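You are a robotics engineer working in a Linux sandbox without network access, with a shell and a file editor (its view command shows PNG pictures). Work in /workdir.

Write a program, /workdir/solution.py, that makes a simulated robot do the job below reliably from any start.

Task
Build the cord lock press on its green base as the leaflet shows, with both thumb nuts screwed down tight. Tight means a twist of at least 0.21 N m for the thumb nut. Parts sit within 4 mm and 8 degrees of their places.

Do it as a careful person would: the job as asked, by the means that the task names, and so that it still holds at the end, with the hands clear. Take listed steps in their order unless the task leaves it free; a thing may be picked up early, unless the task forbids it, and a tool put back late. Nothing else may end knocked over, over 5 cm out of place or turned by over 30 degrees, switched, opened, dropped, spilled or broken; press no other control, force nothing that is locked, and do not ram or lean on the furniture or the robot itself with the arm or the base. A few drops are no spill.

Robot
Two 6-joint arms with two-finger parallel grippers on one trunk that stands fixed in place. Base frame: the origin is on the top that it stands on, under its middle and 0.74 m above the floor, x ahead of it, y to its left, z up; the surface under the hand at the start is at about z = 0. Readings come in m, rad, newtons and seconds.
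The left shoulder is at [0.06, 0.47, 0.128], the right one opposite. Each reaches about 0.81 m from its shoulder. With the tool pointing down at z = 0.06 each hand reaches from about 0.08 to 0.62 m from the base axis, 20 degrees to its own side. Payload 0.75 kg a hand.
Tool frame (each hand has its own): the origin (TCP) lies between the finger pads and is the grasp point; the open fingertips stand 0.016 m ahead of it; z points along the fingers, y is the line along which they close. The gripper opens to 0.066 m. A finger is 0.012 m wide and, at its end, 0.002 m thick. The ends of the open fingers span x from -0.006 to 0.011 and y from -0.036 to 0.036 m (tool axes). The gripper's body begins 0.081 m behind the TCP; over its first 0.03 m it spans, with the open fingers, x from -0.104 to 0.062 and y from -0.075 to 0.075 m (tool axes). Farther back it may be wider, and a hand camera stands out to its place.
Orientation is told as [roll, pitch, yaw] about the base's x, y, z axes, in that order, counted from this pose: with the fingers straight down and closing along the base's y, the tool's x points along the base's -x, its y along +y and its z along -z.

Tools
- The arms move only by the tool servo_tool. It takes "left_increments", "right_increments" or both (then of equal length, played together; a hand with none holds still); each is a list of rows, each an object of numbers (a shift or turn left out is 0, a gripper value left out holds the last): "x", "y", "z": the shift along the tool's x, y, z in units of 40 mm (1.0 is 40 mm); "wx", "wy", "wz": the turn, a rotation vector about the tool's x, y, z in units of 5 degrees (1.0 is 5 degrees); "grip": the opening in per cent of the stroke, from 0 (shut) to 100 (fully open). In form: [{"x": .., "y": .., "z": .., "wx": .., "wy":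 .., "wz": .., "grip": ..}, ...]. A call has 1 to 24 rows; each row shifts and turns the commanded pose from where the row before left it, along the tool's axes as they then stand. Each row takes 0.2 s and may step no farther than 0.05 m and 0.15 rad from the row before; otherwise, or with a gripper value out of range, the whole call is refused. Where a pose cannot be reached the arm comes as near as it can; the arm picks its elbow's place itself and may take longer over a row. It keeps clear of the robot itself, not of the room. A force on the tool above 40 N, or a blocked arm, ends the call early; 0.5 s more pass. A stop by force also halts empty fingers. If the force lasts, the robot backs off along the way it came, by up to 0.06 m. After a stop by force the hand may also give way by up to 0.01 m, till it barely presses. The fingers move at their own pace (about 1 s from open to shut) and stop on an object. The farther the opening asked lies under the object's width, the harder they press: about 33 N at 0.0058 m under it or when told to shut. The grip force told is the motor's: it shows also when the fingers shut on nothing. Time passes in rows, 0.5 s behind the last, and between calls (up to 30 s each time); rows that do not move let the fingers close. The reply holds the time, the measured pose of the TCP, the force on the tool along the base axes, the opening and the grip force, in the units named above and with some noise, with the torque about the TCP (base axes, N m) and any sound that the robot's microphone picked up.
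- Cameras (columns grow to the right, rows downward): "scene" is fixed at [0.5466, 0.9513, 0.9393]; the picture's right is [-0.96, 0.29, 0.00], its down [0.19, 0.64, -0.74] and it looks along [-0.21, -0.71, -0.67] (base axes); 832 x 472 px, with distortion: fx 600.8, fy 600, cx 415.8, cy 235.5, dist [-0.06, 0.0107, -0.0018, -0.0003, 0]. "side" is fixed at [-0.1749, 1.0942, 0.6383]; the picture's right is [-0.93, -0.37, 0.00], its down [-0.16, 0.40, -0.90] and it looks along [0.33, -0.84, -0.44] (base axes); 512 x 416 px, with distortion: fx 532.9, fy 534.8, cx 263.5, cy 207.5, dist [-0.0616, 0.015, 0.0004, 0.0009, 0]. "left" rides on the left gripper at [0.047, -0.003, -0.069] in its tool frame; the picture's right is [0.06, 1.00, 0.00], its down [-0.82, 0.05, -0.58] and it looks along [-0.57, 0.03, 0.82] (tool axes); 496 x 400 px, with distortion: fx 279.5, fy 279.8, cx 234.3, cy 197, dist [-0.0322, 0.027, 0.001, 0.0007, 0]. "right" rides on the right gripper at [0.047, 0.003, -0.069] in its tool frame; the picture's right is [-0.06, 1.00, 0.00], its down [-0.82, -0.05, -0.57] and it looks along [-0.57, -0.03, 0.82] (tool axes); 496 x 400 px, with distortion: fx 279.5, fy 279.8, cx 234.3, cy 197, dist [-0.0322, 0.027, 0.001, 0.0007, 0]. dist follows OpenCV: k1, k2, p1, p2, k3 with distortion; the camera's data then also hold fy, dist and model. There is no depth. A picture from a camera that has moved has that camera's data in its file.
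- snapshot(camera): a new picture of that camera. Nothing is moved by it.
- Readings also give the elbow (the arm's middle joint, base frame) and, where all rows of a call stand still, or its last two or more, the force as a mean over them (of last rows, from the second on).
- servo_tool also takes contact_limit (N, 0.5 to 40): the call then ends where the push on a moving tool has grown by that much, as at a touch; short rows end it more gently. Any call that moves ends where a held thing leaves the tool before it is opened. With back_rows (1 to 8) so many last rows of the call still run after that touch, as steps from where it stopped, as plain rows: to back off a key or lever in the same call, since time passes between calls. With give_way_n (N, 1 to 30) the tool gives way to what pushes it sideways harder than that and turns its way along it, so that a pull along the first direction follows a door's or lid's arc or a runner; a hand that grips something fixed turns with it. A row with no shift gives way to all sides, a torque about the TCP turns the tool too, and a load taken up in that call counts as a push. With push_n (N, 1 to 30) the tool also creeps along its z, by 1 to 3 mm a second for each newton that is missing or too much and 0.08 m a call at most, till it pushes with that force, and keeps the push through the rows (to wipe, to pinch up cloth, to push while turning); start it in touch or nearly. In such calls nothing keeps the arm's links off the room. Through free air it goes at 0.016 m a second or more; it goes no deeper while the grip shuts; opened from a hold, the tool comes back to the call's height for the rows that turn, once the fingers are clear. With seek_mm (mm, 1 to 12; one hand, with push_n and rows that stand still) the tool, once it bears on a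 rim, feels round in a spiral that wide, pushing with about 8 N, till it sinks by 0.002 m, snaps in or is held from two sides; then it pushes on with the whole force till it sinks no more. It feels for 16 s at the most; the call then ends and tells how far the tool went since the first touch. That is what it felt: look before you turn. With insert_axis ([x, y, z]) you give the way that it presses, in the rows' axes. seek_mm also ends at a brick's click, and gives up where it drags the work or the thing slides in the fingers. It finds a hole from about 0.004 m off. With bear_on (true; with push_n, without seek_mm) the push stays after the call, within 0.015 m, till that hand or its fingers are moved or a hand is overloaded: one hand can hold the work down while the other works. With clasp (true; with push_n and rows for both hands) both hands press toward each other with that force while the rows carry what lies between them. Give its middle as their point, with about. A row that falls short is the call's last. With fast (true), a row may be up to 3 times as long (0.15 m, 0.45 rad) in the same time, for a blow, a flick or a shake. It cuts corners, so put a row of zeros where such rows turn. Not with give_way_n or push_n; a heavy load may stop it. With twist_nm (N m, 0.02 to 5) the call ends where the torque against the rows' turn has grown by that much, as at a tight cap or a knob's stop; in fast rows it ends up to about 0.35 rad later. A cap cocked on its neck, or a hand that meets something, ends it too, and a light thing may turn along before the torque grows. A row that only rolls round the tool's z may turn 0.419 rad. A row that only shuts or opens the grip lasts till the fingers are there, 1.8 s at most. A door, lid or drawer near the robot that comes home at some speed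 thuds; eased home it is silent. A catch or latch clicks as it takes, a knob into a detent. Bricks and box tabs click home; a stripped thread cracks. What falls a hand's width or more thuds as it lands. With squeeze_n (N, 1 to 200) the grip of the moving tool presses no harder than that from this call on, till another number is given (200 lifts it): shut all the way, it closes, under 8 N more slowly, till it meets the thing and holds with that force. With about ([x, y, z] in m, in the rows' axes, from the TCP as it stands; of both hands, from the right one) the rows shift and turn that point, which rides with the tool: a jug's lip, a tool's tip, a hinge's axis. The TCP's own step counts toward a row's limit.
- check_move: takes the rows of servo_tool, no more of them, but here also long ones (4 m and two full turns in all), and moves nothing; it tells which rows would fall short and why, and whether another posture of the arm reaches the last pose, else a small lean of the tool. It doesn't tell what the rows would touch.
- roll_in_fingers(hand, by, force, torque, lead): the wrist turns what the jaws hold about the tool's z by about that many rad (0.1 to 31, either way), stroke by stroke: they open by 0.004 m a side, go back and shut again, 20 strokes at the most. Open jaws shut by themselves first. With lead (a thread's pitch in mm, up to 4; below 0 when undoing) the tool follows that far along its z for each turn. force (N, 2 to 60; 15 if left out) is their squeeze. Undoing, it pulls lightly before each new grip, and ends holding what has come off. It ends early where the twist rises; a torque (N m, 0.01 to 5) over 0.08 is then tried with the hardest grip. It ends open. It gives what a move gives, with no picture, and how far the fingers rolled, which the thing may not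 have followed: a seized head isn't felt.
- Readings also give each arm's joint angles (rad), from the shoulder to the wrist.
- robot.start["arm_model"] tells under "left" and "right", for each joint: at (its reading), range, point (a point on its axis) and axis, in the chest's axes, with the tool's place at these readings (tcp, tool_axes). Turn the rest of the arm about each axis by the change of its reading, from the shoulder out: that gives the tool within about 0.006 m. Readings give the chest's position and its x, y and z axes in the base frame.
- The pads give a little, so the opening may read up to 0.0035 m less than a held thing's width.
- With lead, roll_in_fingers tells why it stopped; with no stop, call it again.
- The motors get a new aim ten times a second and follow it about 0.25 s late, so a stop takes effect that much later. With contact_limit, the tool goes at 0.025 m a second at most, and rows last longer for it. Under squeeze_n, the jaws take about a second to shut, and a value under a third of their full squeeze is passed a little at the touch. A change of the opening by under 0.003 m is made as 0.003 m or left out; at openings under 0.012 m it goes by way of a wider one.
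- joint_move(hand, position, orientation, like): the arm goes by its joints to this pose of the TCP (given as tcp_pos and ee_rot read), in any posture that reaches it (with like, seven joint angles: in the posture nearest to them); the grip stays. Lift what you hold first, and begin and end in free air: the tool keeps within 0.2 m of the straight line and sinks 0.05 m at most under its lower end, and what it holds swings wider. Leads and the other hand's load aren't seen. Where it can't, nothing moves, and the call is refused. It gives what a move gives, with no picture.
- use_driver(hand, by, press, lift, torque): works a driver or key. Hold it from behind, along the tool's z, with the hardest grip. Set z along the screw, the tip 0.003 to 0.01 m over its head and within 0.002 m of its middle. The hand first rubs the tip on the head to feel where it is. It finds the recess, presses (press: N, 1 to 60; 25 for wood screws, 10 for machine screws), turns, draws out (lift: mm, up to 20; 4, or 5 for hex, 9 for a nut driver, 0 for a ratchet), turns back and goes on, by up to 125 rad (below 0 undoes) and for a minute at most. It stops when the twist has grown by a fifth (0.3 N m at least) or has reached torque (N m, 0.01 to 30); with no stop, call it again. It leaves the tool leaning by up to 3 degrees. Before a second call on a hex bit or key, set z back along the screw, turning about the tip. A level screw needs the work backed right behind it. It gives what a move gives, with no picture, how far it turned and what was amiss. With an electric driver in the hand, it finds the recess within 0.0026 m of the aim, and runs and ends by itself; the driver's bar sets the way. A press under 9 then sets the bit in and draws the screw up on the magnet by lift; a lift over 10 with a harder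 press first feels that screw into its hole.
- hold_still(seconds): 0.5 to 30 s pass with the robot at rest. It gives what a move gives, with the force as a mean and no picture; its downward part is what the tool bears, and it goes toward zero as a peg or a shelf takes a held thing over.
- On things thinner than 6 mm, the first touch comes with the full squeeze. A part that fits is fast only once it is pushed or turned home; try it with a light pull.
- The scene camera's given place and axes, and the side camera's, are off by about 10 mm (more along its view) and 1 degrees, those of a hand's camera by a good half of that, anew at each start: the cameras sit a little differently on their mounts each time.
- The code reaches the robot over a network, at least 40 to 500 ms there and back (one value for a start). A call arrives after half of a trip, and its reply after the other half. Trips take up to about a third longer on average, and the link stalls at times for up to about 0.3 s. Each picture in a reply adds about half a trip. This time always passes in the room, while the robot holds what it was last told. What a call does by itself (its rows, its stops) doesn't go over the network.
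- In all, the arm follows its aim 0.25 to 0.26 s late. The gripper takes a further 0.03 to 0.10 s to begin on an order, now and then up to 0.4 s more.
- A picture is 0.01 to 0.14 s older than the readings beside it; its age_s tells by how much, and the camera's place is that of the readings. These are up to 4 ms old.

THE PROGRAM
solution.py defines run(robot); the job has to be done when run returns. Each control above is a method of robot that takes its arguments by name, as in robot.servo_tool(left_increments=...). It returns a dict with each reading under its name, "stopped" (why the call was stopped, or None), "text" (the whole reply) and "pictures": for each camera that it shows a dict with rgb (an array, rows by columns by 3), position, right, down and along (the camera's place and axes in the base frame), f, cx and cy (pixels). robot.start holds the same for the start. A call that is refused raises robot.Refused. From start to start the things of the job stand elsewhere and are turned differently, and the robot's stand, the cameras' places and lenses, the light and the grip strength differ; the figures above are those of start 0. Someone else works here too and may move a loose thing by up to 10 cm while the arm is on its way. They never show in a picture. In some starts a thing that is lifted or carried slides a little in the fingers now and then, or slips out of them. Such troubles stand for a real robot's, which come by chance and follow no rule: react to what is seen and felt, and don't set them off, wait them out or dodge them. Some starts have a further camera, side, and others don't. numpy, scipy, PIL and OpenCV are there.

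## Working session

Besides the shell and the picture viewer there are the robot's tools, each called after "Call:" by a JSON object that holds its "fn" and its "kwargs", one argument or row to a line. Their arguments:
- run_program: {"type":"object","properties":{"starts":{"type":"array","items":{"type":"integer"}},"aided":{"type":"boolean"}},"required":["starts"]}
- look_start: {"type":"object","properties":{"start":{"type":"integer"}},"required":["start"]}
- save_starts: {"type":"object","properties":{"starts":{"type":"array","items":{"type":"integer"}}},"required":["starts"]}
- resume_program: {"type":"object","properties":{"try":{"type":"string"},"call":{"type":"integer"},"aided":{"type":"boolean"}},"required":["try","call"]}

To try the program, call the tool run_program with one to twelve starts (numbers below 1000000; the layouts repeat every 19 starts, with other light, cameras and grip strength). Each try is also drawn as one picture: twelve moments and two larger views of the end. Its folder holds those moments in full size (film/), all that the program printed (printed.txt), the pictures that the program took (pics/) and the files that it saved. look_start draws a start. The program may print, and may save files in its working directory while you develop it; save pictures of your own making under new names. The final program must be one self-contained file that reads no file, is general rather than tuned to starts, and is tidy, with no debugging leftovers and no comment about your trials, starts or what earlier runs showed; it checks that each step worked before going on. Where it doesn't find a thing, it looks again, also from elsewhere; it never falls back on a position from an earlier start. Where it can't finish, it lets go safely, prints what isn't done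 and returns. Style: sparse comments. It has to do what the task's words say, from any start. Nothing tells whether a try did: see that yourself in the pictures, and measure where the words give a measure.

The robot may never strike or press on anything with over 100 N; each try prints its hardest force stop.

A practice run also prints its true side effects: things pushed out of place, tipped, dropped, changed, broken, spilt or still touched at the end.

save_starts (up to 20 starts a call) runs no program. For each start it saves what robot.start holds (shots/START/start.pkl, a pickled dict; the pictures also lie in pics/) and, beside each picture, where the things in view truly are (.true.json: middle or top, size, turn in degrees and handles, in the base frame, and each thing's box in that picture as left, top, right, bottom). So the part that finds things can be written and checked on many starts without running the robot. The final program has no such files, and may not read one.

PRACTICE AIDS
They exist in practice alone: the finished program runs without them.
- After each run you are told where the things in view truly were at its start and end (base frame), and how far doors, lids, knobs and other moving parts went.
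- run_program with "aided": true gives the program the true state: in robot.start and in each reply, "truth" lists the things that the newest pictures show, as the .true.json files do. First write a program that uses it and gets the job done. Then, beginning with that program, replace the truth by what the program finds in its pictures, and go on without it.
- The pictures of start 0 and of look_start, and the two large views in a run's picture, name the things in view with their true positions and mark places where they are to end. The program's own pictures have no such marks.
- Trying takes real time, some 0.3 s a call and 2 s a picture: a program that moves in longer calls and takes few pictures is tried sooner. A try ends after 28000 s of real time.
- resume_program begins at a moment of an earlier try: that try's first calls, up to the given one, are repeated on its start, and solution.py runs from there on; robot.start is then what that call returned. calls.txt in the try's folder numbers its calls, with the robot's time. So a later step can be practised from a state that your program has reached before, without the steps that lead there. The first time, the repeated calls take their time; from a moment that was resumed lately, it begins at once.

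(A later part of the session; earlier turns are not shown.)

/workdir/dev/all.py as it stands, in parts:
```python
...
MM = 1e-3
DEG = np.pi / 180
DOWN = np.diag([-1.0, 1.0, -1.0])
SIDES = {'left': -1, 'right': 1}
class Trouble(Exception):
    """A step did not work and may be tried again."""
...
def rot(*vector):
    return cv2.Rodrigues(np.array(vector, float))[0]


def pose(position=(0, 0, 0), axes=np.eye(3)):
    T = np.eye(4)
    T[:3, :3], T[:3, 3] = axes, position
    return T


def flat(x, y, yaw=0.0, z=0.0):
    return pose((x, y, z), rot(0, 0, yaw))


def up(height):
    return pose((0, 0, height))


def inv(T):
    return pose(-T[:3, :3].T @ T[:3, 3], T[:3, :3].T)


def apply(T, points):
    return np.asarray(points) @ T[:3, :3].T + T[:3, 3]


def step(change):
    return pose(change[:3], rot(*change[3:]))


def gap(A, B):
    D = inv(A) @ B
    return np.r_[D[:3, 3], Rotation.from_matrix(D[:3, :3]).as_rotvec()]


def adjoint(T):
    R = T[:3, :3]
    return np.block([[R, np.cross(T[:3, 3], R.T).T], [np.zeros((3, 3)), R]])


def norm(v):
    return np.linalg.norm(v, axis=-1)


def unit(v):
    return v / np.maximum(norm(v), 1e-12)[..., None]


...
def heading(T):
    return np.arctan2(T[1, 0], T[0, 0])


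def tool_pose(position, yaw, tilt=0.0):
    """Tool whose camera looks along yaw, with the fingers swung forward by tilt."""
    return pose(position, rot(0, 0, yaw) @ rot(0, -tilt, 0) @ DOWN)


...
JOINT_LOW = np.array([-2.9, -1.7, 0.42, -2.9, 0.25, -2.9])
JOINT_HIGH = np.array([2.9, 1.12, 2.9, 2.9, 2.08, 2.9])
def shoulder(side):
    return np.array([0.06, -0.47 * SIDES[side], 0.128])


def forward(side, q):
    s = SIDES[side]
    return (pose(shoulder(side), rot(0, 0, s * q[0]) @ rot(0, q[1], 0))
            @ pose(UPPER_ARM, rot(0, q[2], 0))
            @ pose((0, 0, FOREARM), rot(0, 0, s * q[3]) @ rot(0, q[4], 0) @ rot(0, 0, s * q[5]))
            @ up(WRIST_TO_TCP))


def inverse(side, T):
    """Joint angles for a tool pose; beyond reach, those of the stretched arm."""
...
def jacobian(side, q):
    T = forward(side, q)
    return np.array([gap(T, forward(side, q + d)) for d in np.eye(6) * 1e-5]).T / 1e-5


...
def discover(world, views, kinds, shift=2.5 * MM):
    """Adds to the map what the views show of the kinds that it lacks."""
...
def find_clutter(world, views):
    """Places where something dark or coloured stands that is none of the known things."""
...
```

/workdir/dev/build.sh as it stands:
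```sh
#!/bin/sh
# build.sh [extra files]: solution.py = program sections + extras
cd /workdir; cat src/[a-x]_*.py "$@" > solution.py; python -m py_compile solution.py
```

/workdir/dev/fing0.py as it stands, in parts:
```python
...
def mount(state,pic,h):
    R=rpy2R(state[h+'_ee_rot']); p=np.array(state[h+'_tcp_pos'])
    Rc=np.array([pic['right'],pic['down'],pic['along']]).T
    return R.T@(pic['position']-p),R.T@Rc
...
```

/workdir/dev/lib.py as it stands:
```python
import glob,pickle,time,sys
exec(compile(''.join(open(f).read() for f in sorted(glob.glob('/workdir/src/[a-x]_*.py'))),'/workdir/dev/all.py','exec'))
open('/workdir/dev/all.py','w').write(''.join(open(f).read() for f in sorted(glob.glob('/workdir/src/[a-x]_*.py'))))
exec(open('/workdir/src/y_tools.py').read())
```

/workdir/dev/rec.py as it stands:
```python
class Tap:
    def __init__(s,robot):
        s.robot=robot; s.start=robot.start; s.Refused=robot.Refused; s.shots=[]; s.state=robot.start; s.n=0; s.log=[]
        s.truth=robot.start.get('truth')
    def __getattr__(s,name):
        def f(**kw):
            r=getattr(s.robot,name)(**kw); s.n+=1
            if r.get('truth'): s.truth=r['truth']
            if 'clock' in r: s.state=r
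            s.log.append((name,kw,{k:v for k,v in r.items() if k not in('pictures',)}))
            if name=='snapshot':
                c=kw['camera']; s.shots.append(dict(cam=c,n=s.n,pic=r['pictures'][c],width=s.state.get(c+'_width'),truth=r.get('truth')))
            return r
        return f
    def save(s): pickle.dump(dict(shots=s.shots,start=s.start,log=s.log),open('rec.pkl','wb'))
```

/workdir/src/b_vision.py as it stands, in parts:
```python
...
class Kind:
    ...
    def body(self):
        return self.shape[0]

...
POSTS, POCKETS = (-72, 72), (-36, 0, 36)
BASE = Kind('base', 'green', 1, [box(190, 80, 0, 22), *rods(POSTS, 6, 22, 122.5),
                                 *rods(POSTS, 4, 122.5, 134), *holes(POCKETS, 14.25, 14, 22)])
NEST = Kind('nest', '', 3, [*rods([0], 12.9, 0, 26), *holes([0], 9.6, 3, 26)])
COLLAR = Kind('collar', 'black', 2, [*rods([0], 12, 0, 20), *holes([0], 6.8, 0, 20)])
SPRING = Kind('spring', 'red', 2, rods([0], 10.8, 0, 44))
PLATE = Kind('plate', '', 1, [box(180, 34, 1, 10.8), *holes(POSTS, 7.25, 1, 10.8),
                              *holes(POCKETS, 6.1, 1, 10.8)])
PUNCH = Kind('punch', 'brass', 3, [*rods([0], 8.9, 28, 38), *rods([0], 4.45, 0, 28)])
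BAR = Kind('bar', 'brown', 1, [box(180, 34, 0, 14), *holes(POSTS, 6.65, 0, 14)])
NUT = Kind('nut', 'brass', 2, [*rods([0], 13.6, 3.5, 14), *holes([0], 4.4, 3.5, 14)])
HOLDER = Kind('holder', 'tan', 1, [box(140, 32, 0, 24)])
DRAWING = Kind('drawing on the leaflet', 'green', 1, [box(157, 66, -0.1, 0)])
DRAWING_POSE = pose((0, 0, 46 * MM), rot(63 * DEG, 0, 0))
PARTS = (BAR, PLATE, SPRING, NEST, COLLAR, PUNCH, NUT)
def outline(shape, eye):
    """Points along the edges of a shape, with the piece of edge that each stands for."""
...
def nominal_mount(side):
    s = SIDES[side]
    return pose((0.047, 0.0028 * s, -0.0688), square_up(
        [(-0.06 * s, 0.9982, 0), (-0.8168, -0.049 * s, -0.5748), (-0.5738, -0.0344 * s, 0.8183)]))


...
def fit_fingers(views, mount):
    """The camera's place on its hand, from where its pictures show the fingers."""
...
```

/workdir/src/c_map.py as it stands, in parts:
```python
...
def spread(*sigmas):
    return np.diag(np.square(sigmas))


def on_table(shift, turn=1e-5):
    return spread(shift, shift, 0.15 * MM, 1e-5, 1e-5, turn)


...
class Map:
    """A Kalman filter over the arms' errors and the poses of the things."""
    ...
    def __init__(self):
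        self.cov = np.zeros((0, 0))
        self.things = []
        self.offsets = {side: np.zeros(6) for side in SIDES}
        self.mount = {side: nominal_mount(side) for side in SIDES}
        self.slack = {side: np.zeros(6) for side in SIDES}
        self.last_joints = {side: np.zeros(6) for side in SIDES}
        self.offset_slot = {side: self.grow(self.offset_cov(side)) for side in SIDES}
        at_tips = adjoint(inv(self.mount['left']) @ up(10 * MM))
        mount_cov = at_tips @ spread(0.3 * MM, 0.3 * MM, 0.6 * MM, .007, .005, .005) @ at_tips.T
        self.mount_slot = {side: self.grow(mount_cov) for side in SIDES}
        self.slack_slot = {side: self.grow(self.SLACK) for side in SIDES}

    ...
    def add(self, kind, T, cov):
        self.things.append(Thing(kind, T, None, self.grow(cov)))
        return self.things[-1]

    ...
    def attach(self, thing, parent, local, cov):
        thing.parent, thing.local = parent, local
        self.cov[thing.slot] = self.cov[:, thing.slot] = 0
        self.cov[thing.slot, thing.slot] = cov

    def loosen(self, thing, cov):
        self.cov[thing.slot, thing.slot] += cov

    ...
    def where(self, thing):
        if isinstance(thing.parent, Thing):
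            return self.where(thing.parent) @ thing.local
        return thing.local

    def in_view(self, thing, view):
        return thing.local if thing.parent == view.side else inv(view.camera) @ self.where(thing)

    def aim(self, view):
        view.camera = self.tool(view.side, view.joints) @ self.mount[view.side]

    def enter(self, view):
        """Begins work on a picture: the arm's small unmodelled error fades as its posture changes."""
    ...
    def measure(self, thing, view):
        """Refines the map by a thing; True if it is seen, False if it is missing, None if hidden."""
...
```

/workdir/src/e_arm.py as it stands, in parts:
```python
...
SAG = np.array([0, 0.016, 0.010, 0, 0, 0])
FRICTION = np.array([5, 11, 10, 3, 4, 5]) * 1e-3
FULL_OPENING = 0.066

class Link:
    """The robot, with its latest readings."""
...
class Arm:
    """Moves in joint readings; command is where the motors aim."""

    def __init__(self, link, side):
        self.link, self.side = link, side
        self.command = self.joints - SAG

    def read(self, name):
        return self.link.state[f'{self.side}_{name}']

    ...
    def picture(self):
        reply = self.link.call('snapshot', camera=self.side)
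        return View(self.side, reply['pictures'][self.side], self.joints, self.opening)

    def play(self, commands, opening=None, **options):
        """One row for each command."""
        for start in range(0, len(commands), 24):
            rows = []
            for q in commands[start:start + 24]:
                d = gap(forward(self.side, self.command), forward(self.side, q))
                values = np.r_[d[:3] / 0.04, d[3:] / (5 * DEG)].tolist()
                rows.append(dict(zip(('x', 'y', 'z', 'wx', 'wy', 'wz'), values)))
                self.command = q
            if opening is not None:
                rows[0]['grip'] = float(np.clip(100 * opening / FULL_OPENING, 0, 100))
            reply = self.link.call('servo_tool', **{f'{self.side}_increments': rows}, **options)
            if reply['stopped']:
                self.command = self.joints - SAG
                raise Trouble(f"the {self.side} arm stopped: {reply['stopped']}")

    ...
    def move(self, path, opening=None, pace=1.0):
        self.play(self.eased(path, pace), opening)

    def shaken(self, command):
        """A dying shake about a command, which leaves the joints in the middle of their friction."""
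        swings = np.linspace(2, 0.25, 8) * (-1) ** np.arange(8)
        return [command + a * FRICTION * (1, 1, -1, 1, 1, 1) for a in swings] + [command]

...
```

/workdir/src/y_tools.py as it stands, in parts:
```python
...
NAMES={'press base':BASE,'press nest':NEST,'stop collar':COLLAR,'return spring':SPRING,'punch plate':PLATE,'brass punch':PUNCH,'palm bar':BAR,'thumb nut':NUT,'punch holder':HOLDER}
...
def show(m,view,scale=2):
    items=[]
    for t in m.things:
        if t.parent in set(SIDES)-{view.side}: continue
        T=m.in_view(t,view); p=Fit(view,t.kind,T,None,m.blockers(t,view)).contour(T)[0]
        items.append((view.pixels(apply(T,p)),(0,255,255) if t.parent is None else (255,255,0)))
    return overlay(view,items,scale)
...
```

```bash
cd /workdir/src && python - <<'EOF'
s=open('c_map.py').read()
s=s.replace("0.6 * MM, .007, .005, .005)","0.6 * MM, .01, .005, .004)")
open('c_map.py','w').write(s)
s=open('e_arm.py').read()
s=s.replace("FRICTION = np.array([5, 11, 10, 3, 4, 5]) * 1e-3","FRICTION = np.array([3.5, 9, 8, 2, 3, 4]) * 1e-3")
s=s.replace("""        self.command = self.joints - SAG

    def read""","""        self.command = self.joints - SAG
        self.strain = np.zeros(6)

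    def read""")
s=s.replace('"""Moves in joint readings; command is where the motors aim."""','"""Moves in joint readings: command is the motors\' aim, strain how they lean on their friction."""')
s=s.replace("""                self.command = q
""","""                self.strain = np.clip(self.strain + (q - self.command) / FRICTION, -1, 1)
                self.command = q
""")
i=s.index("    def shaken")
s=s[:i]+'''    def nudge(self, goal):
        """A short move that allows for friction; the light wrist makes up for the heavy joints."""
        q = self.joints
        change = goal - q
        left_over = change[:3] * (np.abs(change[:3]) < (0.0012, 0.003, 0.005))
        J = np.kron(np.eye(2), forward(self.side, q)[:3, :3]) @ jacobian(self.side, q)
        level = J[[0, 1, 5]]
        change += np.r_[-left_over, np.linalg.solve(level[:, 3:], level[:, :3] @ left_over)]
        change[3:] *= np.abs(change[3:]) > 0.0012
        start = self.command + FRICTION * (np.sign(change) - self.strain) * (change != 0)
        rows = int(max(norm(J[:3] @ change) / (5 * MM), norm(J[3:] @ change) / 0.03)) + 1
        end = start + change
        end = np.clip(end, goal - SAG - MOST_LAG, goal - SAG + MOST_LAG)
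        self.play(list(np.linspace(start, end, rows + 1)[1:]))

    def miss(self, goal):
        """How far the tool is from a goal: sideways, upward and turned."""
        here, there = forward(self.side, self.joints), forward(self.side, goal)
        off = here[:3, 3] - there[:3, 3]
        return norm(off[:2]), off[2], norm(gap(here, there)[3:])

    def trim(self, goal, sideways=0.5 * MM, upward=1.2 * MM, tries=10):
        for n in range(tries):
            off, high, turned = self.miss(goal)
            if off < sideways and abs(high) < upward and turned < 0.012:
                debug('trim', n, off, high, turned)
                return
            self.nudge(goal)
        debug('trim', tries, *self.miss(goal))

    def grip(self, opening):
        self.play([self.command], opening)


'''
s=s.replace("FULL_OPENING = 0.066","MOST_LAG = np.array([25, 35, 35, 25, 25, 25]) * 1e-3\nFULL_OPENING = 0.066")
open('e_arm.py','w').write(s)
EOF
cat > f_room.py <<'EOF'
# ---------------------------------------------------------------- keeping clear

def lattice(xs, ys, zs):
    axes = [np.linspace(a, b, int(np.ceil((b - a) / 12)) + 1) for a, b in (xs, ys)]
    return MM * np.stack(np.meshgrid(*axes, zs), -1).reshape(-1, 3)


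FINGER = np.vstack([lattice((low, high), (0, thick), [z]) for z, low, high, thick in (
    (16.5, -4, 8, 3), (8, -5, 10, 6), (0, -6, 11, 9), (-10, -8, 13, 13), (-20, -10, 16, 16),
    (-32, -12, 19, 21), (-46, -20, 28, 24), (-60, -20, 31, 36))])
HAND = np.vstack([
    lattice((-22, 25), (-75, 75), [-81]), lattice((-22, -22), (-75, 75), [-95, -108]),
    lattice((25, 25), (-75, 75), [-95, -108]), lattice((47, 63), (-8, 8), [-70, -88]),
    lattice((25, 47), (-6, 6), [-81]), lattice((-108, -22), (-22, 22), [-104]),
    lattice((-110, -110), (-22, 22), [-125, -145]), lattice((25, 25), (-25, 25), [-130, -155, -180])])


def hand_points(opening):
    finger = FINGER + (0, opening / 2, 0)
    return np.vstack([finger, finger * (1, -1, 1), HAND])


def thing_points(kind):
    return outline(kind.solids, np.array([1.0, 0, 0]))[0][::3]


class Obstacles:
    """Upright rounded blocks (x, y, yaw, half length, half width, rounding, top)."""

    def __init__(self, world, clutter, without=None):
        blocks = [(0, 0, 0, 0, 0, 0.052, 0.045), (-0.008, 0, 0, 0, 0, 0.032, 1.0)]
        for side in SIDES:
            x, y, _ = shoulder(side)
            blocks += [(x, y, 0, 0, 0, 0.105, 0.03), (x, y, 0, 0, 0, 0.07, 0.4)]
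        blocks += [(x, y, 0, 0, 0, 5 * MM, 0.04) for x, y in clutter]
        for thing in world.things:
            if thing is not without and thing.parent not in SIDES:
                blocks += self.of_thing(thing.kind, world.where(thing))
        self.blocks = np.array(blocks)

    @staticmethod
    def of_thing(kind, T):
        if kind is DRAWING:
            foot = T @ inv(DRAWING_POSE)
            return [(*apply(foot, (-0.35, (z - 0.056) * 0.51 + 0.1, 0))[:2], heading(foot), 0.47, 0.1, 0, z)
                    for z in np.arange(0.02, 0.29, 0.02)]
        blocks = []
        for s in kind.solids:
            ends = apply(T, [(s.x, 0, s.low), (s.x, 0, s.high)])
            axis = ends[1] - ends[0]
            if s.form == 'box':
                blocks.append((*ends[1, :2], heading(T), s.rx, s.ry, 0, ends[:, 2].max()))
            else:
                top = ends[:, 2].max() + s.rx * norm(unit(axis)[:2])
                blocks.append((*ends.mean(0)[:2], np.arctan2(axis[1], axis[0]), norm(axis[:2]) / 2, 0, s.rx, top))
        return blocks

    def clearance(self, points, most=0.03):
        middle = points[:, :2].mean(0)
        b = self.blocks
        b = b[(norm(b[:, :2] - middle) - b[:, 3:6].sum(1) < norm(points[:, :2] - middle).max() + most)
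              & (b[:, 6] > points[:, 2].min() - most)]
        if not len(b):
            return most
        x, y, yaw, half_length, half_width, rounding, top = b.T
        points = points[points[:, 2] < top.max() + most]
        dx, dy = points[:, :1] - x, points[:, 1:2] - y
        along = np.abs(dx * np.cos(yaw) + dy * np.sin(yaw)) - half_length
        across = np.abs(dy * np.cos(yaw) - dx * np.sin(yaw)) - half_width
        beside = np.hypot(np.maximum(along, 0), np.maximum(across, 0)) - rounding
        beside += np.minimum(np.maximum(along, across), 0)
        above = points[:, 2:] - top
        distance = np.where((beside > 0) & (above > 0), np.hypot(beside, above), np.maximum(beside, above))
        return min(distance.min(), most)


def raised(side, T, height, swing):
    """Joint angles for a pose lifted to a height, drawn in toward the shoulder as far as needed."""
    outward = unit((T[:3, 3] - shoulder(side)) * (1, 1, 0))
    axes = rot(*(swing * np.cross(outward, (0, 0, 1)))) @ T[:3, :3]
    for inward in np.arange(0, 0.2, 0.01):
        q = inverse(side, pose((*(T[:2, 3] - inward * outward[:2]), max(height, T[2, 3])), axes))
        if q[2] > JOINT_LOW[2]:
            break
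    return np.clip(q, JOINT_LOW, JOINT_HIGH)


def route(side, start, goal, points, obstacles):
    """Joint angles to pass through, and by how much the way falls short of a safe distance."""
    def room(q):
        placed = apply(forward(side, q), points)
        return min(obstacles.clearance(placed), placed[:, 2].min())

    A, B = forward(side, start), forward(side, goal)
    ends = [(A, room(start)), (B, room(goal))]
    paths = [[start, goal]] + [[start, raised(side, A, height, swing), raised(side, B, height, swing), goal]
                               for height in (0.11, 0.16, 0.2, 0.24) for swing in (0, 0.3)]
    best = (None, np.inf)
    for path in paths:
        short = 0.0
        for a, b in zip(path, path[1:]):
            for q in np.linspace(a, b, int(np.abs(b - a).max() / 0.04) + 2)[1:]:
                place = forward(side, q)[:3, 3]
                wanted = min(0.025, *(c - 2 * MM + 0.2 * norm(place - T[:3, 3]) for T, c in ends))
                short = max(short, wanted - room(q))
                if short >= best[1]:
                    break
        if short < best[1]:
            best = (path[1:], short)
        if short <= 0:
            break
    return best


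EOF
cat > g_job.py <<'EOF'
# ---------------------------------------------------------------- the job

SURVEY = [(0.30, 0.16, 0.28, 0, 0), (0.37, 0.10, 0.24, -20, 5), (0.36, 0.22, 0.26, -70, -5),
          (0.25, 0.13, 0.25, -95, 0), (0.22, 0.12, 0.25, -140, -10), (0.17, 0.16, 0.27, -25, -10),
          (0.20, 0.31, 0.28, -75, -10), (0.22, 0.34, 0.27, 20, -10), (0.37, 0.33, 0.26, 5, 0),
          (0.33, 0.44, 0.27, -55, 0)]
REST = (0.27, 0.45, 0.27, 0, 0)
TIP_HEIGHT = {NEST: 12, COLLAR: 7, SPRING: 14, PLATE: 2, PUNCH: 29.5, BAR: 3, NUT: 4}
YAWS = np.arange(-180, 180, 15) * DEG
HOVER = 45 * MM


@dataclass(eq=False)
class Seat:
    """Where a part belongs on the base, and the heights of its foot at which it may catch."""
    kind: Kind
    x: float
    z: float
    catches: tuple
    part: Thing = None


def seats_in_order():
    on_posts = (134, 122.5)
    plan = [(NEST, POCKETS, 14, (22,)), (COLLAR, POSTS, 22, on_posts), (SPRING, POSTS, 42, on_posts),
            (PLATE, [0], 86.5, on_posts), (PUNCH, POCKETS, 69.5, (97.5,)), (BAR, [0], 108, on_posts),
            (NUT, POSTS, 122, (134,))]
    return [Seat(kind, x * MM, z * MM, tuple(MM * c for c in catches))
            for kind, places, z, catches in plan for x in places]


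def outlook(side, x, y, z, yaw, tilt):
    s = -SIDES[side]
    return tool_pose((x, s * y, z), s * yaw * DEG, tilt * DEG)


def grasp(kind, yaw, tilt):
    """The tool's pose on a part that stands upright."""
    height = MM * (TIP_HEIGHT[kind] + 5 * np.cos(tilt) + 5.5 * abs(np.sin(tilt)))
    return tool_pose((0, 0, height), yaw, tilt) @ pose((-2 * MM * (tilt != 0), 0, -11.5 * MM))


def width(kind):
    return 2 * kind.body.ry


def turns(kind):
    return YAWS if kind.round else (0, np.pi)


class Job:
    def __init__(self, robot):
        self.link = Link(robot)
        self.arms = {side: Arm(self.link, side) for side in SIDES}
        self.world = Map()
        self.seats = seats_in_order()
        self.clutter = np.zeros((0, 2))
        self.away = set()

    def all_of(self, kind):
        return [thing for thing in self.world.things if thing.kind is kind]

    @property
    def base(self):
        return self.all_of(BASE)[0]

    def held(self, side):
        return next((thing for thing in self.world.things if thing.parent == side), None)

    def obstacles(self, without=None):
        return Obstacles(self.world, self.clutter, without)

    # ---- moving

    def tool(self, side):
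        return self.world.tool(side, self.arms[side].joints)

    def in_hand(self, thing):
        return self.world.mount[thing.parent] @ thing.local

    def travel(self, side, T, opening=None):
        for other in self.away - {side}:
            self.travel_alone(other, outlook(other, *REST))
        self.away = {side}
        self.travel_alone(side, T, opening)

    def travel_alone(self, side, T, opening=None):
        arm, load, offsets = self.arms[side], self.held(side), self.world.offsets[side]
        points = hand_points(max(arm.opening, opening or 0))
        if load:
            points = np.vstack([points, apply(self.in_hand(load), thing_points(load.kind))])
        path, short = route(side, arm.joints + offsets, self.world.joints(side, T) + offsets,
                            points, self.obstacles())
        debug('route', side, len(path), short)
        arm.command = arm.command
        arm.move([q - offsets for q in path], opening, pace=0.7 if load else 1.0)

    def reach(self, side, T, **tolerances):
        self.arms[side].trim(self.world.joints(side, T), **tolerances)

    def slide(self, side, T, stride=20 * MM):
        """Goes straight to a pose nearby in short moves, each set right by the readings."""
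        start = self.tool(side)
        change = gap(start, T)
        count = int(norm(change[:3]) / stride) + 1
        for n in range(1, count + 1):
            self.arms[side].nudge(self.world.joints(side, start @ step(change * n / count)))

    def rise(self, side, height):
        self.slide(side, up(height) @ self.tool(side), 25 * MM)

    # ---- looking

    def look(self, side, *wanted):
        """Takes a picture, refines the map by it and tells which of the wanted things it shows."""
        world, view = self.world, self.arms[side].picture()
        world.enter(view)
        load, seen = self.held(side), {}
        if load:
            seen[load] = self.follow(load, view, self.slip_cov(load))
        for thing in wanted:
            if thing not in seen:
                seen[thing] = self.follow(thing, view, self.push_cov(thing))
        for thing in world.things:
            if thing not in seen and thing.parent not in SIDES and world.in_view(thing, view)[2, 3] < 0.33:
                seen[thing] = self.follow(thing, view, self.push_cov(thing) / 9, widen=False)
        debug('look', view, seen, wanted)
        return all(seen.get(thing) for thing in wanted)

    def follow(self, thing, view, drift, widen=True):
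        """Measures a thing that may have shifted a little or, failing that, a good deal."""
        self.world.loosen(thing, drift)
        seen = self.world.measure(thing, view)
        if seen is False and widen:
            self.world.loosen(thing, 36 * drift)
            seen = self.world.measure(thing, view)
            if not seen:
                self.world.loosen(thing, -36 * drift)
        return seen

    def slip_cov(self, thing):
        by_tool = adjoint(inv(self.in_hand(thing)) @ up(10 * MM))
        return by_tool @ spread(1.0 * MM, 0.15 * MM, 1.0 * MM, 0.004, 0.03, 0.004) @ by_tool.T

    @staticmethod
    def push_cov(thing):
        if thing.kind is DRAWING:
            return np.zeros((6, 6))
        shift = 0.3 * MM if thing.parent else 1.0 * MM
        return spread(shift, shift, 0, 0, 0, 0 if thing.kind.round else shift / 0.1)

    def survey(self):
        world, views = self.world, []
        self.arms['right'].move([inverse('right', outlook('right', *REST))])
        for side, arm in self.arms.items():
            for n, place in enumerate(SURVEY):
                arm.move([inverse(side, outlook(side, *place))], 0.03 if n == 3 else FULL_OPENING)
                views.append(arm.picture())
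            arm.move([inverse(side, outlook(side, *REST))])
            world.mount[side] = fit_fingers(views[-len(SURVEY):], nominal_mount(side))
        for kinds, shift in (([BASE], 8 * MM), (PARTS + (HOLDER, DRAWING), 2.5 * MM)):
            discover(world, views, kinds, shift)
            for view in views:
                world.enter(view)
                for thing in world.things:
                    world.measure(thing, view)
        self.clutter = find_clutter(world, views)

    # ---- planning

    def ease(self, side, T, heights, points, obstacles):
        """How well the hand can work at a pose and up the line above it; below 0 it cannot."""
        joints = np.array([inverse(side, up(h) @ T) for h in heights])
        room = min(map(joint_room, joints))
        if room < 0 or np.abs(np.diff(joints, axis=0)).max() > 1.5:
            return -1.0
        clear = obstacles.clearance(apply(T, points))
        if clear < 2 * MM:
            return -1.0 + 10 * max(clear, -0.02)
        return min(clear / 0.012, 1.0) * min(0.5 + room / 0.5, 1.0) + clear

    def pick_options(self, side, thing, tilt):
        obstacles, points = self.obstacles(thing), hand_points(width(thing.kind) + 14 * MM)
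        grasps = [self.world.where(thing) @ grasp(thing.kind, yaw, tilt) for yaw in turns(thing.kind)]
        scores = [self.ease(side, T, (0, HOVER), points, obstacles) for T in grasps]
        return max(scores), turns(thing.kind)[int(np.argmax(scores))]

    def seat_pose(self, seat):
        if seat.kind is PUNCH:
            return self.world.where(self.all_of(PLATE)[0]) @ pose((seat.x, 0, -17.2 * MM))
        return self.world.where(self.base) @ pose((seat.x, 0, seat.z))

    def place_options(self, side, seat, tool_on_part):
        """The best turn of the part on its seat, and how far above the seat it must be let go."""
        obstacles, points = self.obstacles(), hand_points(width(seat.kind) + 8 * MM)
        top = seat.catches[0] - seat.z + 8 * MM
        options = []
        for yaw in turns(seat.kind):
            T = self.seat_pose(seat) @ flat(0, 0, yaw) @ tool_on_part
            for drop in (0, 0.007, 0.014, 0.021) if seat.kind is COLLAR else (0,):
                score = self.ease(side, up(drop) @ T, (0, top - drop), points, obstacles)
                sight = np.cos(heading(T @ DOWN4) - heading(self.world.where(self.base)))
                score -= 15 * drop + 0.12 * sight * np.sign(seat.x)
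                options.append((score, yaw, drop))
        return max(options)

    def plan(self, kind):
        """The hand, part, grasp and seat to go on with."""
        options = []
        for side in SIDES:
            for tilt in (0,) if kind is NUT else np.array([-10, 0, 10, 20, 30]) * DEG:
                places = [(self.place_options(side, seat, grasp(kind, 0, tilt))[0], seat)
                          for seat in self.seats if seat.kind is kind and not seat.part]
                ease, seat = max(places, key=lambda p: p[0])
                for thing in self.all_of(kind):
                    if thing.parent is None and ease > 0:
                        score, yaw = self.pick_options(side, thing, tilt)
                        options.append((min(score, ease) + 0.3 * (score + ease) - 0.4 * abs(tilt),
                                        min(score, ease), side, thing, yaw, tilt, seat))
        options = [o for o in options if o[1] > 0]
        return max(options, key=lambda o: o[0])[2:] if options else None

    # ---- handling

    def pick(self, side, thing, yaw, tilt):
        arm, kind = self.arms[side], thing.kind

        def at(height):
            return up(height) @ self.world.where(thing) @ grasp(kind, yaw, tilt)

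        self.travel(side, at(HOVER), width(kind) + 14 * MM)
        if not self.look(side, thing):
            raise Trouble(f'the {kind.name} is not where it was')
        clear = kind.height - TIP_HEIGHT[kind] * MM + 6 * MM
        self.slide(side, at(clear))
        self.reach(side, at(clear), sideways=1.2 * MM, upward=3 * MM)
        self.slide(side, at(0), 12 * MM)
        if not self.look(side, thing):
            raise Trouble(f'the {kind.name} is not between the fingers')
        self.reach(side, at(0), sideways=0.7 * MM)
        before = inv(self.tool(side)) @ self.world.where(thing)
        arm.grip(0.0)
        debug('gripped', arm.opening, arm.read('finger_force'))
        if abs(arm.opening + 1.5 * MM - width(kind)) > 3.5 * MM:
            raise Trouble(f'the fingers did not close on the {kind.name}')
        before[1, 3] *= 0.3
        self.world.attach(thing, side, inv(self.world.mount[side]) @ before, on_table(MM, 0.01) + spread(0, 0, 0, .01, .01, 0))
        self.rise(side, HOVER)
        if not self.look(side, thing):
            raise Trouble(f'the {kind.name} did not come up with the hand')

    def place(self, side, thing, seat):
        arm, kind = self.arms[side], thing.kind
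        score, yaw, drop = self.place_options(side, seat, inv(self.in_hand(thing)))
        debug('place', score, yaw, drop)
        anchors = [self.base] + (self.all_of(PLATE) if kind is PUNCH else [])

        def at(z):
            return up(z - seat.z) @ self.seat_pose(seat) @ flat(0, 0, yaw) @ inv(self.in_hand(thing))

        entry = seat.catches[0]
        above = at(max(entry, 134 * MM) + 15 * MM)
        back = -0.06 * unit(above[:3, :3] @ (-1, 0, 0) * (1, 1, 0))
        self.travel(side, pose(back) @ above)
        if not self.look(side, thing, *anchors):
            raise Trouble('the base is not where it was')
        self.travel(side, at(entry + 20 * MM))
        self.slide(side, at(entry + 6 * MM))
        self.reach(side, at(entry + 6 * MM), sideways=1 * MM, upward=2 * MM)
        self.look(side, thing, *anchors)
        for catch in seat.catches:
            self.reach(side, at(catch + 4 * MM))
            debug('catch', side, at(catch + 4 * MM))
            self.slide(side, at(catch - 5 * MM))
            self.reach(side, at(catch - 5 * MM), sideways=1.5 * MM, tries=3)
            debug('catch', side, at(catch - 5 * MM))
        if kind is NUT:
            raise Trouble('nut')
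        self.slide(side, at(seat.z + drop + 1 * MM), 15 * MM)
        debug('catch', side, at(seat.z + drop))
        self.look(side, thing)
        resting = pose((seat.x, 0, seat.z)) @ flat(0, 0, yaw)
        arm.grip(width(kind) + 10 * MM)
        self.world.attach(thing, self.base, resting, spread(MM, MM, 1.5 * MM, 0.01, 0.01, 1e-5 if kind.round else 0.01))
        seat.part = thing
        self.rise(side, max(HOVER, entry - seat.z))
        self.look(side, thing, self.base)
        debug('seated', thing, gap(resting, thing.local))

    def build(self):
        while True:
            seat = next((seat for seat in self.seats if not seat.part), None)
            if seat is None:
                return
            debug('checkpoint', self)
            plan = self.plan(seat.kind)
            if plan is None:
                raise Trouble('no plan')
            side, thing, yaw, tilt, seat = plan
            debug('plan', side, thing.kind.name, thing.local[:2, 3], yaw / DEG, tilt / DEG, seat.x)
            self.pick(side, thing, yaw, tilt)
            self.place(side, thing, seat)


DOWN4 = pose(axes=DOWN)
EOF
cat > /workdir/dev/hooks.py <<'EOF'
import os, traceback, copy
LOG=open('log.txt','w'); TAP=[None]; JOB=[None]
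def say(*a): print(f'[{TAP[0].n if TAP[0] else 0}]',*a,file=LOG,flush=True)
KINDS={k.name:k for k in list(NAMES.values())+[DRAWING]}
class Pk(pickle.Pickler):
    def persistent_id(s,o):
        if isinstance(o,Kind): return ('k',o.name)
        if isinstance(o,Link): return ('l',)
        if isinstance(o,type) and o.__name__ in('Thing','Seat','Map','Arm','Job','View','Match'): return ('c',o.__name__)
def dump(o):
    if isinstance(o,Kind): return ('K',o.name)
    return o
def freeze(job):
    memo={}
    def f(o):
        if isinstance(o,Kind): return {'__k':o.name}
        if isinstance(o,Link): return {'__l':1}
        if isinstance(o,View): return None
        if type(o).__name__ in('Thing','Seat','Map','Arm','Job'):
            if id(o) not in memo:
                memo[id(o)]={'__c':type(o).__name__}; memo[id(o)]['d']={k:f(v) for k,v in o.__dict__.items()}
            return memo[id(o)]
        if isinstance(o,dict): return {k:f(v) for k,v in o.items()}
        if isinstance(o,list): return [f(v) for v in o]
        return o
    return f(job)
def thaw(d,link):
    memo={}
    def f(o):
        if isinstance(o,dict):
            if '__k' in o: return KINDS[o['__k']]
            if '__l' in o: return link
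            if '__c' in o:
                if id(o) not in memo:
                    c=globals()[o['__c']]; x=memo[id(o)]=c.__new__(c); x.__dict__.update({k:f(v) for k,v in o['d'].items()})
                return memo[id(o)]
            return {k:f(v) for k,v in o.items()}
        if isinstance(o,list): return [f(v) for v in o]
        return o
    return f(d)
def truth_of(kind,p):
    c=[t for t in TAP[0].truth or [] if NAMES.get(t['name']) is kind]
    return min(c,key=lambda t:norm(np.array(t['centre'])-p)) if c else None
def debug(tag,*a):
    job=JOB[0]
    if tag=='rated': return
    if tag=='checkpoint':
        os.makedirs('ck',exist_ok=True); pickle.dump(freeze(a[0]),open(f'ck/{TAP[0].n}.pkl','wb')); TAP[0].save(); say('CHECKPOINT t=%.0f real=%.0f'%(job.link.state['clock'],time.time()-T0)); return
    if tag=='look':
        view,seen,wanted=a; os.makedirs('ov',exist_ok=True); cv2.imwrite(f'ov/{TAP[0].n:04d}.jpg',show(job.world,view,1.5)); out=[]
        for t in wanted:
            s=f'{t.kind.name}={seen.get(t)}'
            if t.parent in SIDES: H=job.in_hand(t); s+=f' hand {H[:3,3]*1e3} axis {H[:3,2]/DEG}'
            else:
                W=job.world.where(t); tr=truth_of(t.kind,W[:3,3]); s+=f' {W[:3,3]*1e3}'+(f' {heading(W)/DEG:.1f}' if not t.kind.round else '')+(f" T{tr['centre']} {tr['yaw']} {tr.get('tilt','')}" if tr else '')
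            out.append(s)
        say('look',*out,'missing:',[t.kind.name for t,v in seen.items() if v is False]); return
    if tag=='trim': say('  trim n=%d'%a[0],np.array(a[1:])*1e3); return
    if tag=='catch':
        side,T=a; say('  at',(job.tool(side)[:3,3]-T[:3,3])*1e3,'F',job.arms[side].read('contact_force'),'lag',(job.arms[side].command+SAG-job.arms[side].joints)*1e3); return
    if tag=='seated': say('SEATED',a[0].kind.name,a[1]*1e3); return
    say(tag,*a)
T0=time.time()
def dev_job(robot,resume=None):
    tap=TAP[0]=Tap(robot)
    if resume:
        job=thaw(pickle.load(open(resume,'rb')),Link(tap)); tap.n=int(os.path.basename(resume)[:-4])
    else: job=Job(tap)
    JOB[0]=job; return job
EOF
cat > /workdir/dev/x3.py <<'EOF'
def run(robot):
    job=dev_job(robot)
    try:
        job.survey(); job.build()
    except Exception:
        say(traceback.format_exc()); print(traceback.format_exc()[-300:])
    TAP[0].save()
EOF
cd /workdir; sed -i '/arm.command = arm.command$/d' src/g_job.py; dev/build.sh src/y_tools.py dev/rec.py dev/hooks.py dev/x3.py
cat > dev/e8.py <<'EOF'
from lib import *
class R: pass
for k in range(19):
    R.start=pickle.load(open(f'/workdir/shots/{k}/start.pkl','rb')); job=Job(R); t0=time.time()
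    L=open('lay.txt').read().split('== ')[k+1].splitlines()[1:]
    for l in L:
        n=l.split('[')[0].strip(); c=eval('['+l.split('[')[1].split(']')[0]+']'); yaw=float(l.split(']')[2].split()[0])
        if n in NAMES: job.world.add(NAMES[n],flat(c[0],c[1],yaw*DEG),np.eye(6))
    bar=job.all_of(BAR)[0].local; job.world.add(DRAWING,flat(max(bar[0,3]+.05,.47)+.024,bar[1,3]-.07,-np.pi/2)@DRAWING_POSE,np.eye(6)); out=[]
    for s0 in job.seats:
        p=job.plan(s0.kind)
        if p is None:
            out.append(s0.kind.name[:3].upper()+'!'); seat=[s for s in job.seats if s.kind is s0.kind and not s.part][0]; thing=[t for t in job.all_of(s0.kind) if t.parent is None][0]
        else:
            side,thing,yaw,tilt,seat=p; sc,y,drop=job.place_options(side,seat,grasp(thing.kind,0,tilt)); out.append(f'{side[0]}{tilt/DEG:.0f}'+(f'd{drop*1e3:.0f}' if drop else '')+(f'({min(sc,job.pick_options(side,thing,tilt)[0]):.1f})' if min(sc,job.pick_options(side,thing,tilt)[0])<.5 else ''))
        job.world.attach(thing,job.base,pose((seat.x,0,seat.z)),np.eye(6)); seat.part=thing
    print(k,*out,'%.0fs'%(time.time()-t0))
EOF
cd dev; export OMP_NUM_THREADS=1; python e8.py
```

```text
0 l-10(0.4) l-10(0.4) l0(0.3) l30d7 l30d7 l0 l20 l0 PUN! PUN! PUN! r30 r0(0.5) NUT! 4s
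1 l-10(0.4) l0(0.3) l-10(0.4) l30d7 r30d7 l0 l30 r0 PUN! PUN! PUN! r10 r0(0.5) NUT! 4s
2 l-10(0.4) r-10(0.4) l0(0.3) l30d7 l30d7 l0 l30 r0 PUN! PUN! PUN! r20 r0(0.5) NUT! 5s
3 r-10(0.4) r-10(0.4) l10(0.3) l30d7 r30d7 r0 l20 l20 PUN! PUN! PUN! r0(0.3) r0(0.5) r0(0.5) 4s
4 l-10(0.4) r-10(0.4) r0(0.3) l30d7 r30d7 l0 r0 l0 PUN! PUN! PUN! l10 r0(0.5) r0(0.4) 4s
5 l-10(0.4) l-10(0.4) l0(0.3) l30d7 l-10d21 l0 l-10 r0 PUN! PUN! PUN! r0 r0(0.5) r0(0.5) 4s
6 r-10(0.4) l-10(0.4) l10(0.3) l30d7 l30d7 l0 r20 r0 PUN! PUN! PUN! r30 r0(0.5) NUT! 4s
7 r-10(0.4) l20(0.3) NES! r30d7 l30d7 l10 SPR! r0 PUN! PUN! PUN! r-10 r0(0.5) r0(0.4) 3s
8 l-10(0.4) l-10(0.4) l0(0.3) l30d7 l30d7 l0 l30 r0 PUN! PUN! PUN! r0 r0(0.5) NUT! 4s
9 l-10(0.4) l-10(0.4) l0(0.3) r30d7 l30d7 l0 l30 l10 PUN! PUN! PUN! r0 r0(0.5) NUT! 4s
10 r-10(0.4) r-10(0.4) r0(0.3) l30d7 r30d7 l0 SPR! l20 PUN! PUN! PUN! r-10 r0(0.5) r0(0.5) 4s
11 r-10(0.4) r-10(0.4) r10(0.3) l30d7 r30d7 r0 r-10 r0 PUN! PUN! PUN! r0 r0(0.5) r0(0.5) 3s
12 l-10(0.4) l-10(0.4) l0(0.3) l30d7 l30d7 r0 l0 l0 PUN! PUN! PUN! l30 l0(0.5) r0(0.5) 5s
13 r-10(0.4) r20(0.3) r30(0.2) l30d7 r20d14 r0 r0 r0 PUN! PUN! PUN! r-10 r0(0.5) r0(0.5) 5s
14 r-10(0.4) l20(0.3) r30(0.2) l30d7 r30d7 r10 r-10 r0 PUN! PUN! PUN! r0 r0(0.5) r0(0.5) 4s
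15 l-10(0.4) l-10(0.4) l0(0.3) l30d7 l30d7 l0 l30 r-10 PUN! PUN! PUN! r20 l0(0.5) r0(0.5) 4s
16 l-10(0.4) l-10(0.4) l0(0.3) l30d7 l-10d14 l0 r0 l0 PUN! PUN! PUN! l10 r0(0.5) NUT! 4s
17 r-10(0.4) r-10(0.4) l10(0.3) l30d7 r30d7 l0 l30 r0 PUN! PUN! PUN! r0 r0(0.5) r0(0.5) 4s
18 r-10(0.4) r-10(0.4) NES! l30d7 r30d7 r0 r10 r0 PUN! PUN! PUN! r-10 r0(0.5) r0(0.5) 3s
```

```bash
cd /workdir; ls; ls src dev; wc -l src/*; cat dev/build.sh
```

```text
__pycache__
dev
pics
runs
shots
solution.py
src
start0
dev:
__pycache__
all.py
ba0.py
build.sh
core0.py
e1.py
e2.py
e3.py
e4.py
e5.py
e6.py
e7.py
e8.py
fing0.py
fing1.py
g0.png
g1.png
g2.png
hooks.py
lay.py
lay.txt
lib.py
lib0.py
mont.py
poses.pkl
rec.py
t1.py
t2.py
t3.py
t4.py
t5.py
v.png
v0.png
v2.png
v5.png
x1.py
x2.py
x3.py

src:
a_geom.py
b_vision.py
c_map.py
d_find.py
e_arm.py
f_room.py
g_job.py
y_tools.py
  124 src/a_geom.py
  436 src/b_vision.py
  147 src/c_map.py
  148 src/d_find.py
  117 src/e_arm.py
  114 src/f_room.py
  304 src/g_job.py
   33 src/y_tools.py
 1423 total
#!/bin/sh
# build.sh [extra files]: solution.py = program sections + extras
cd /workdir; cat src/[a-x]_*.py "$@" > solution.py; python -m py_compile solution.py
```

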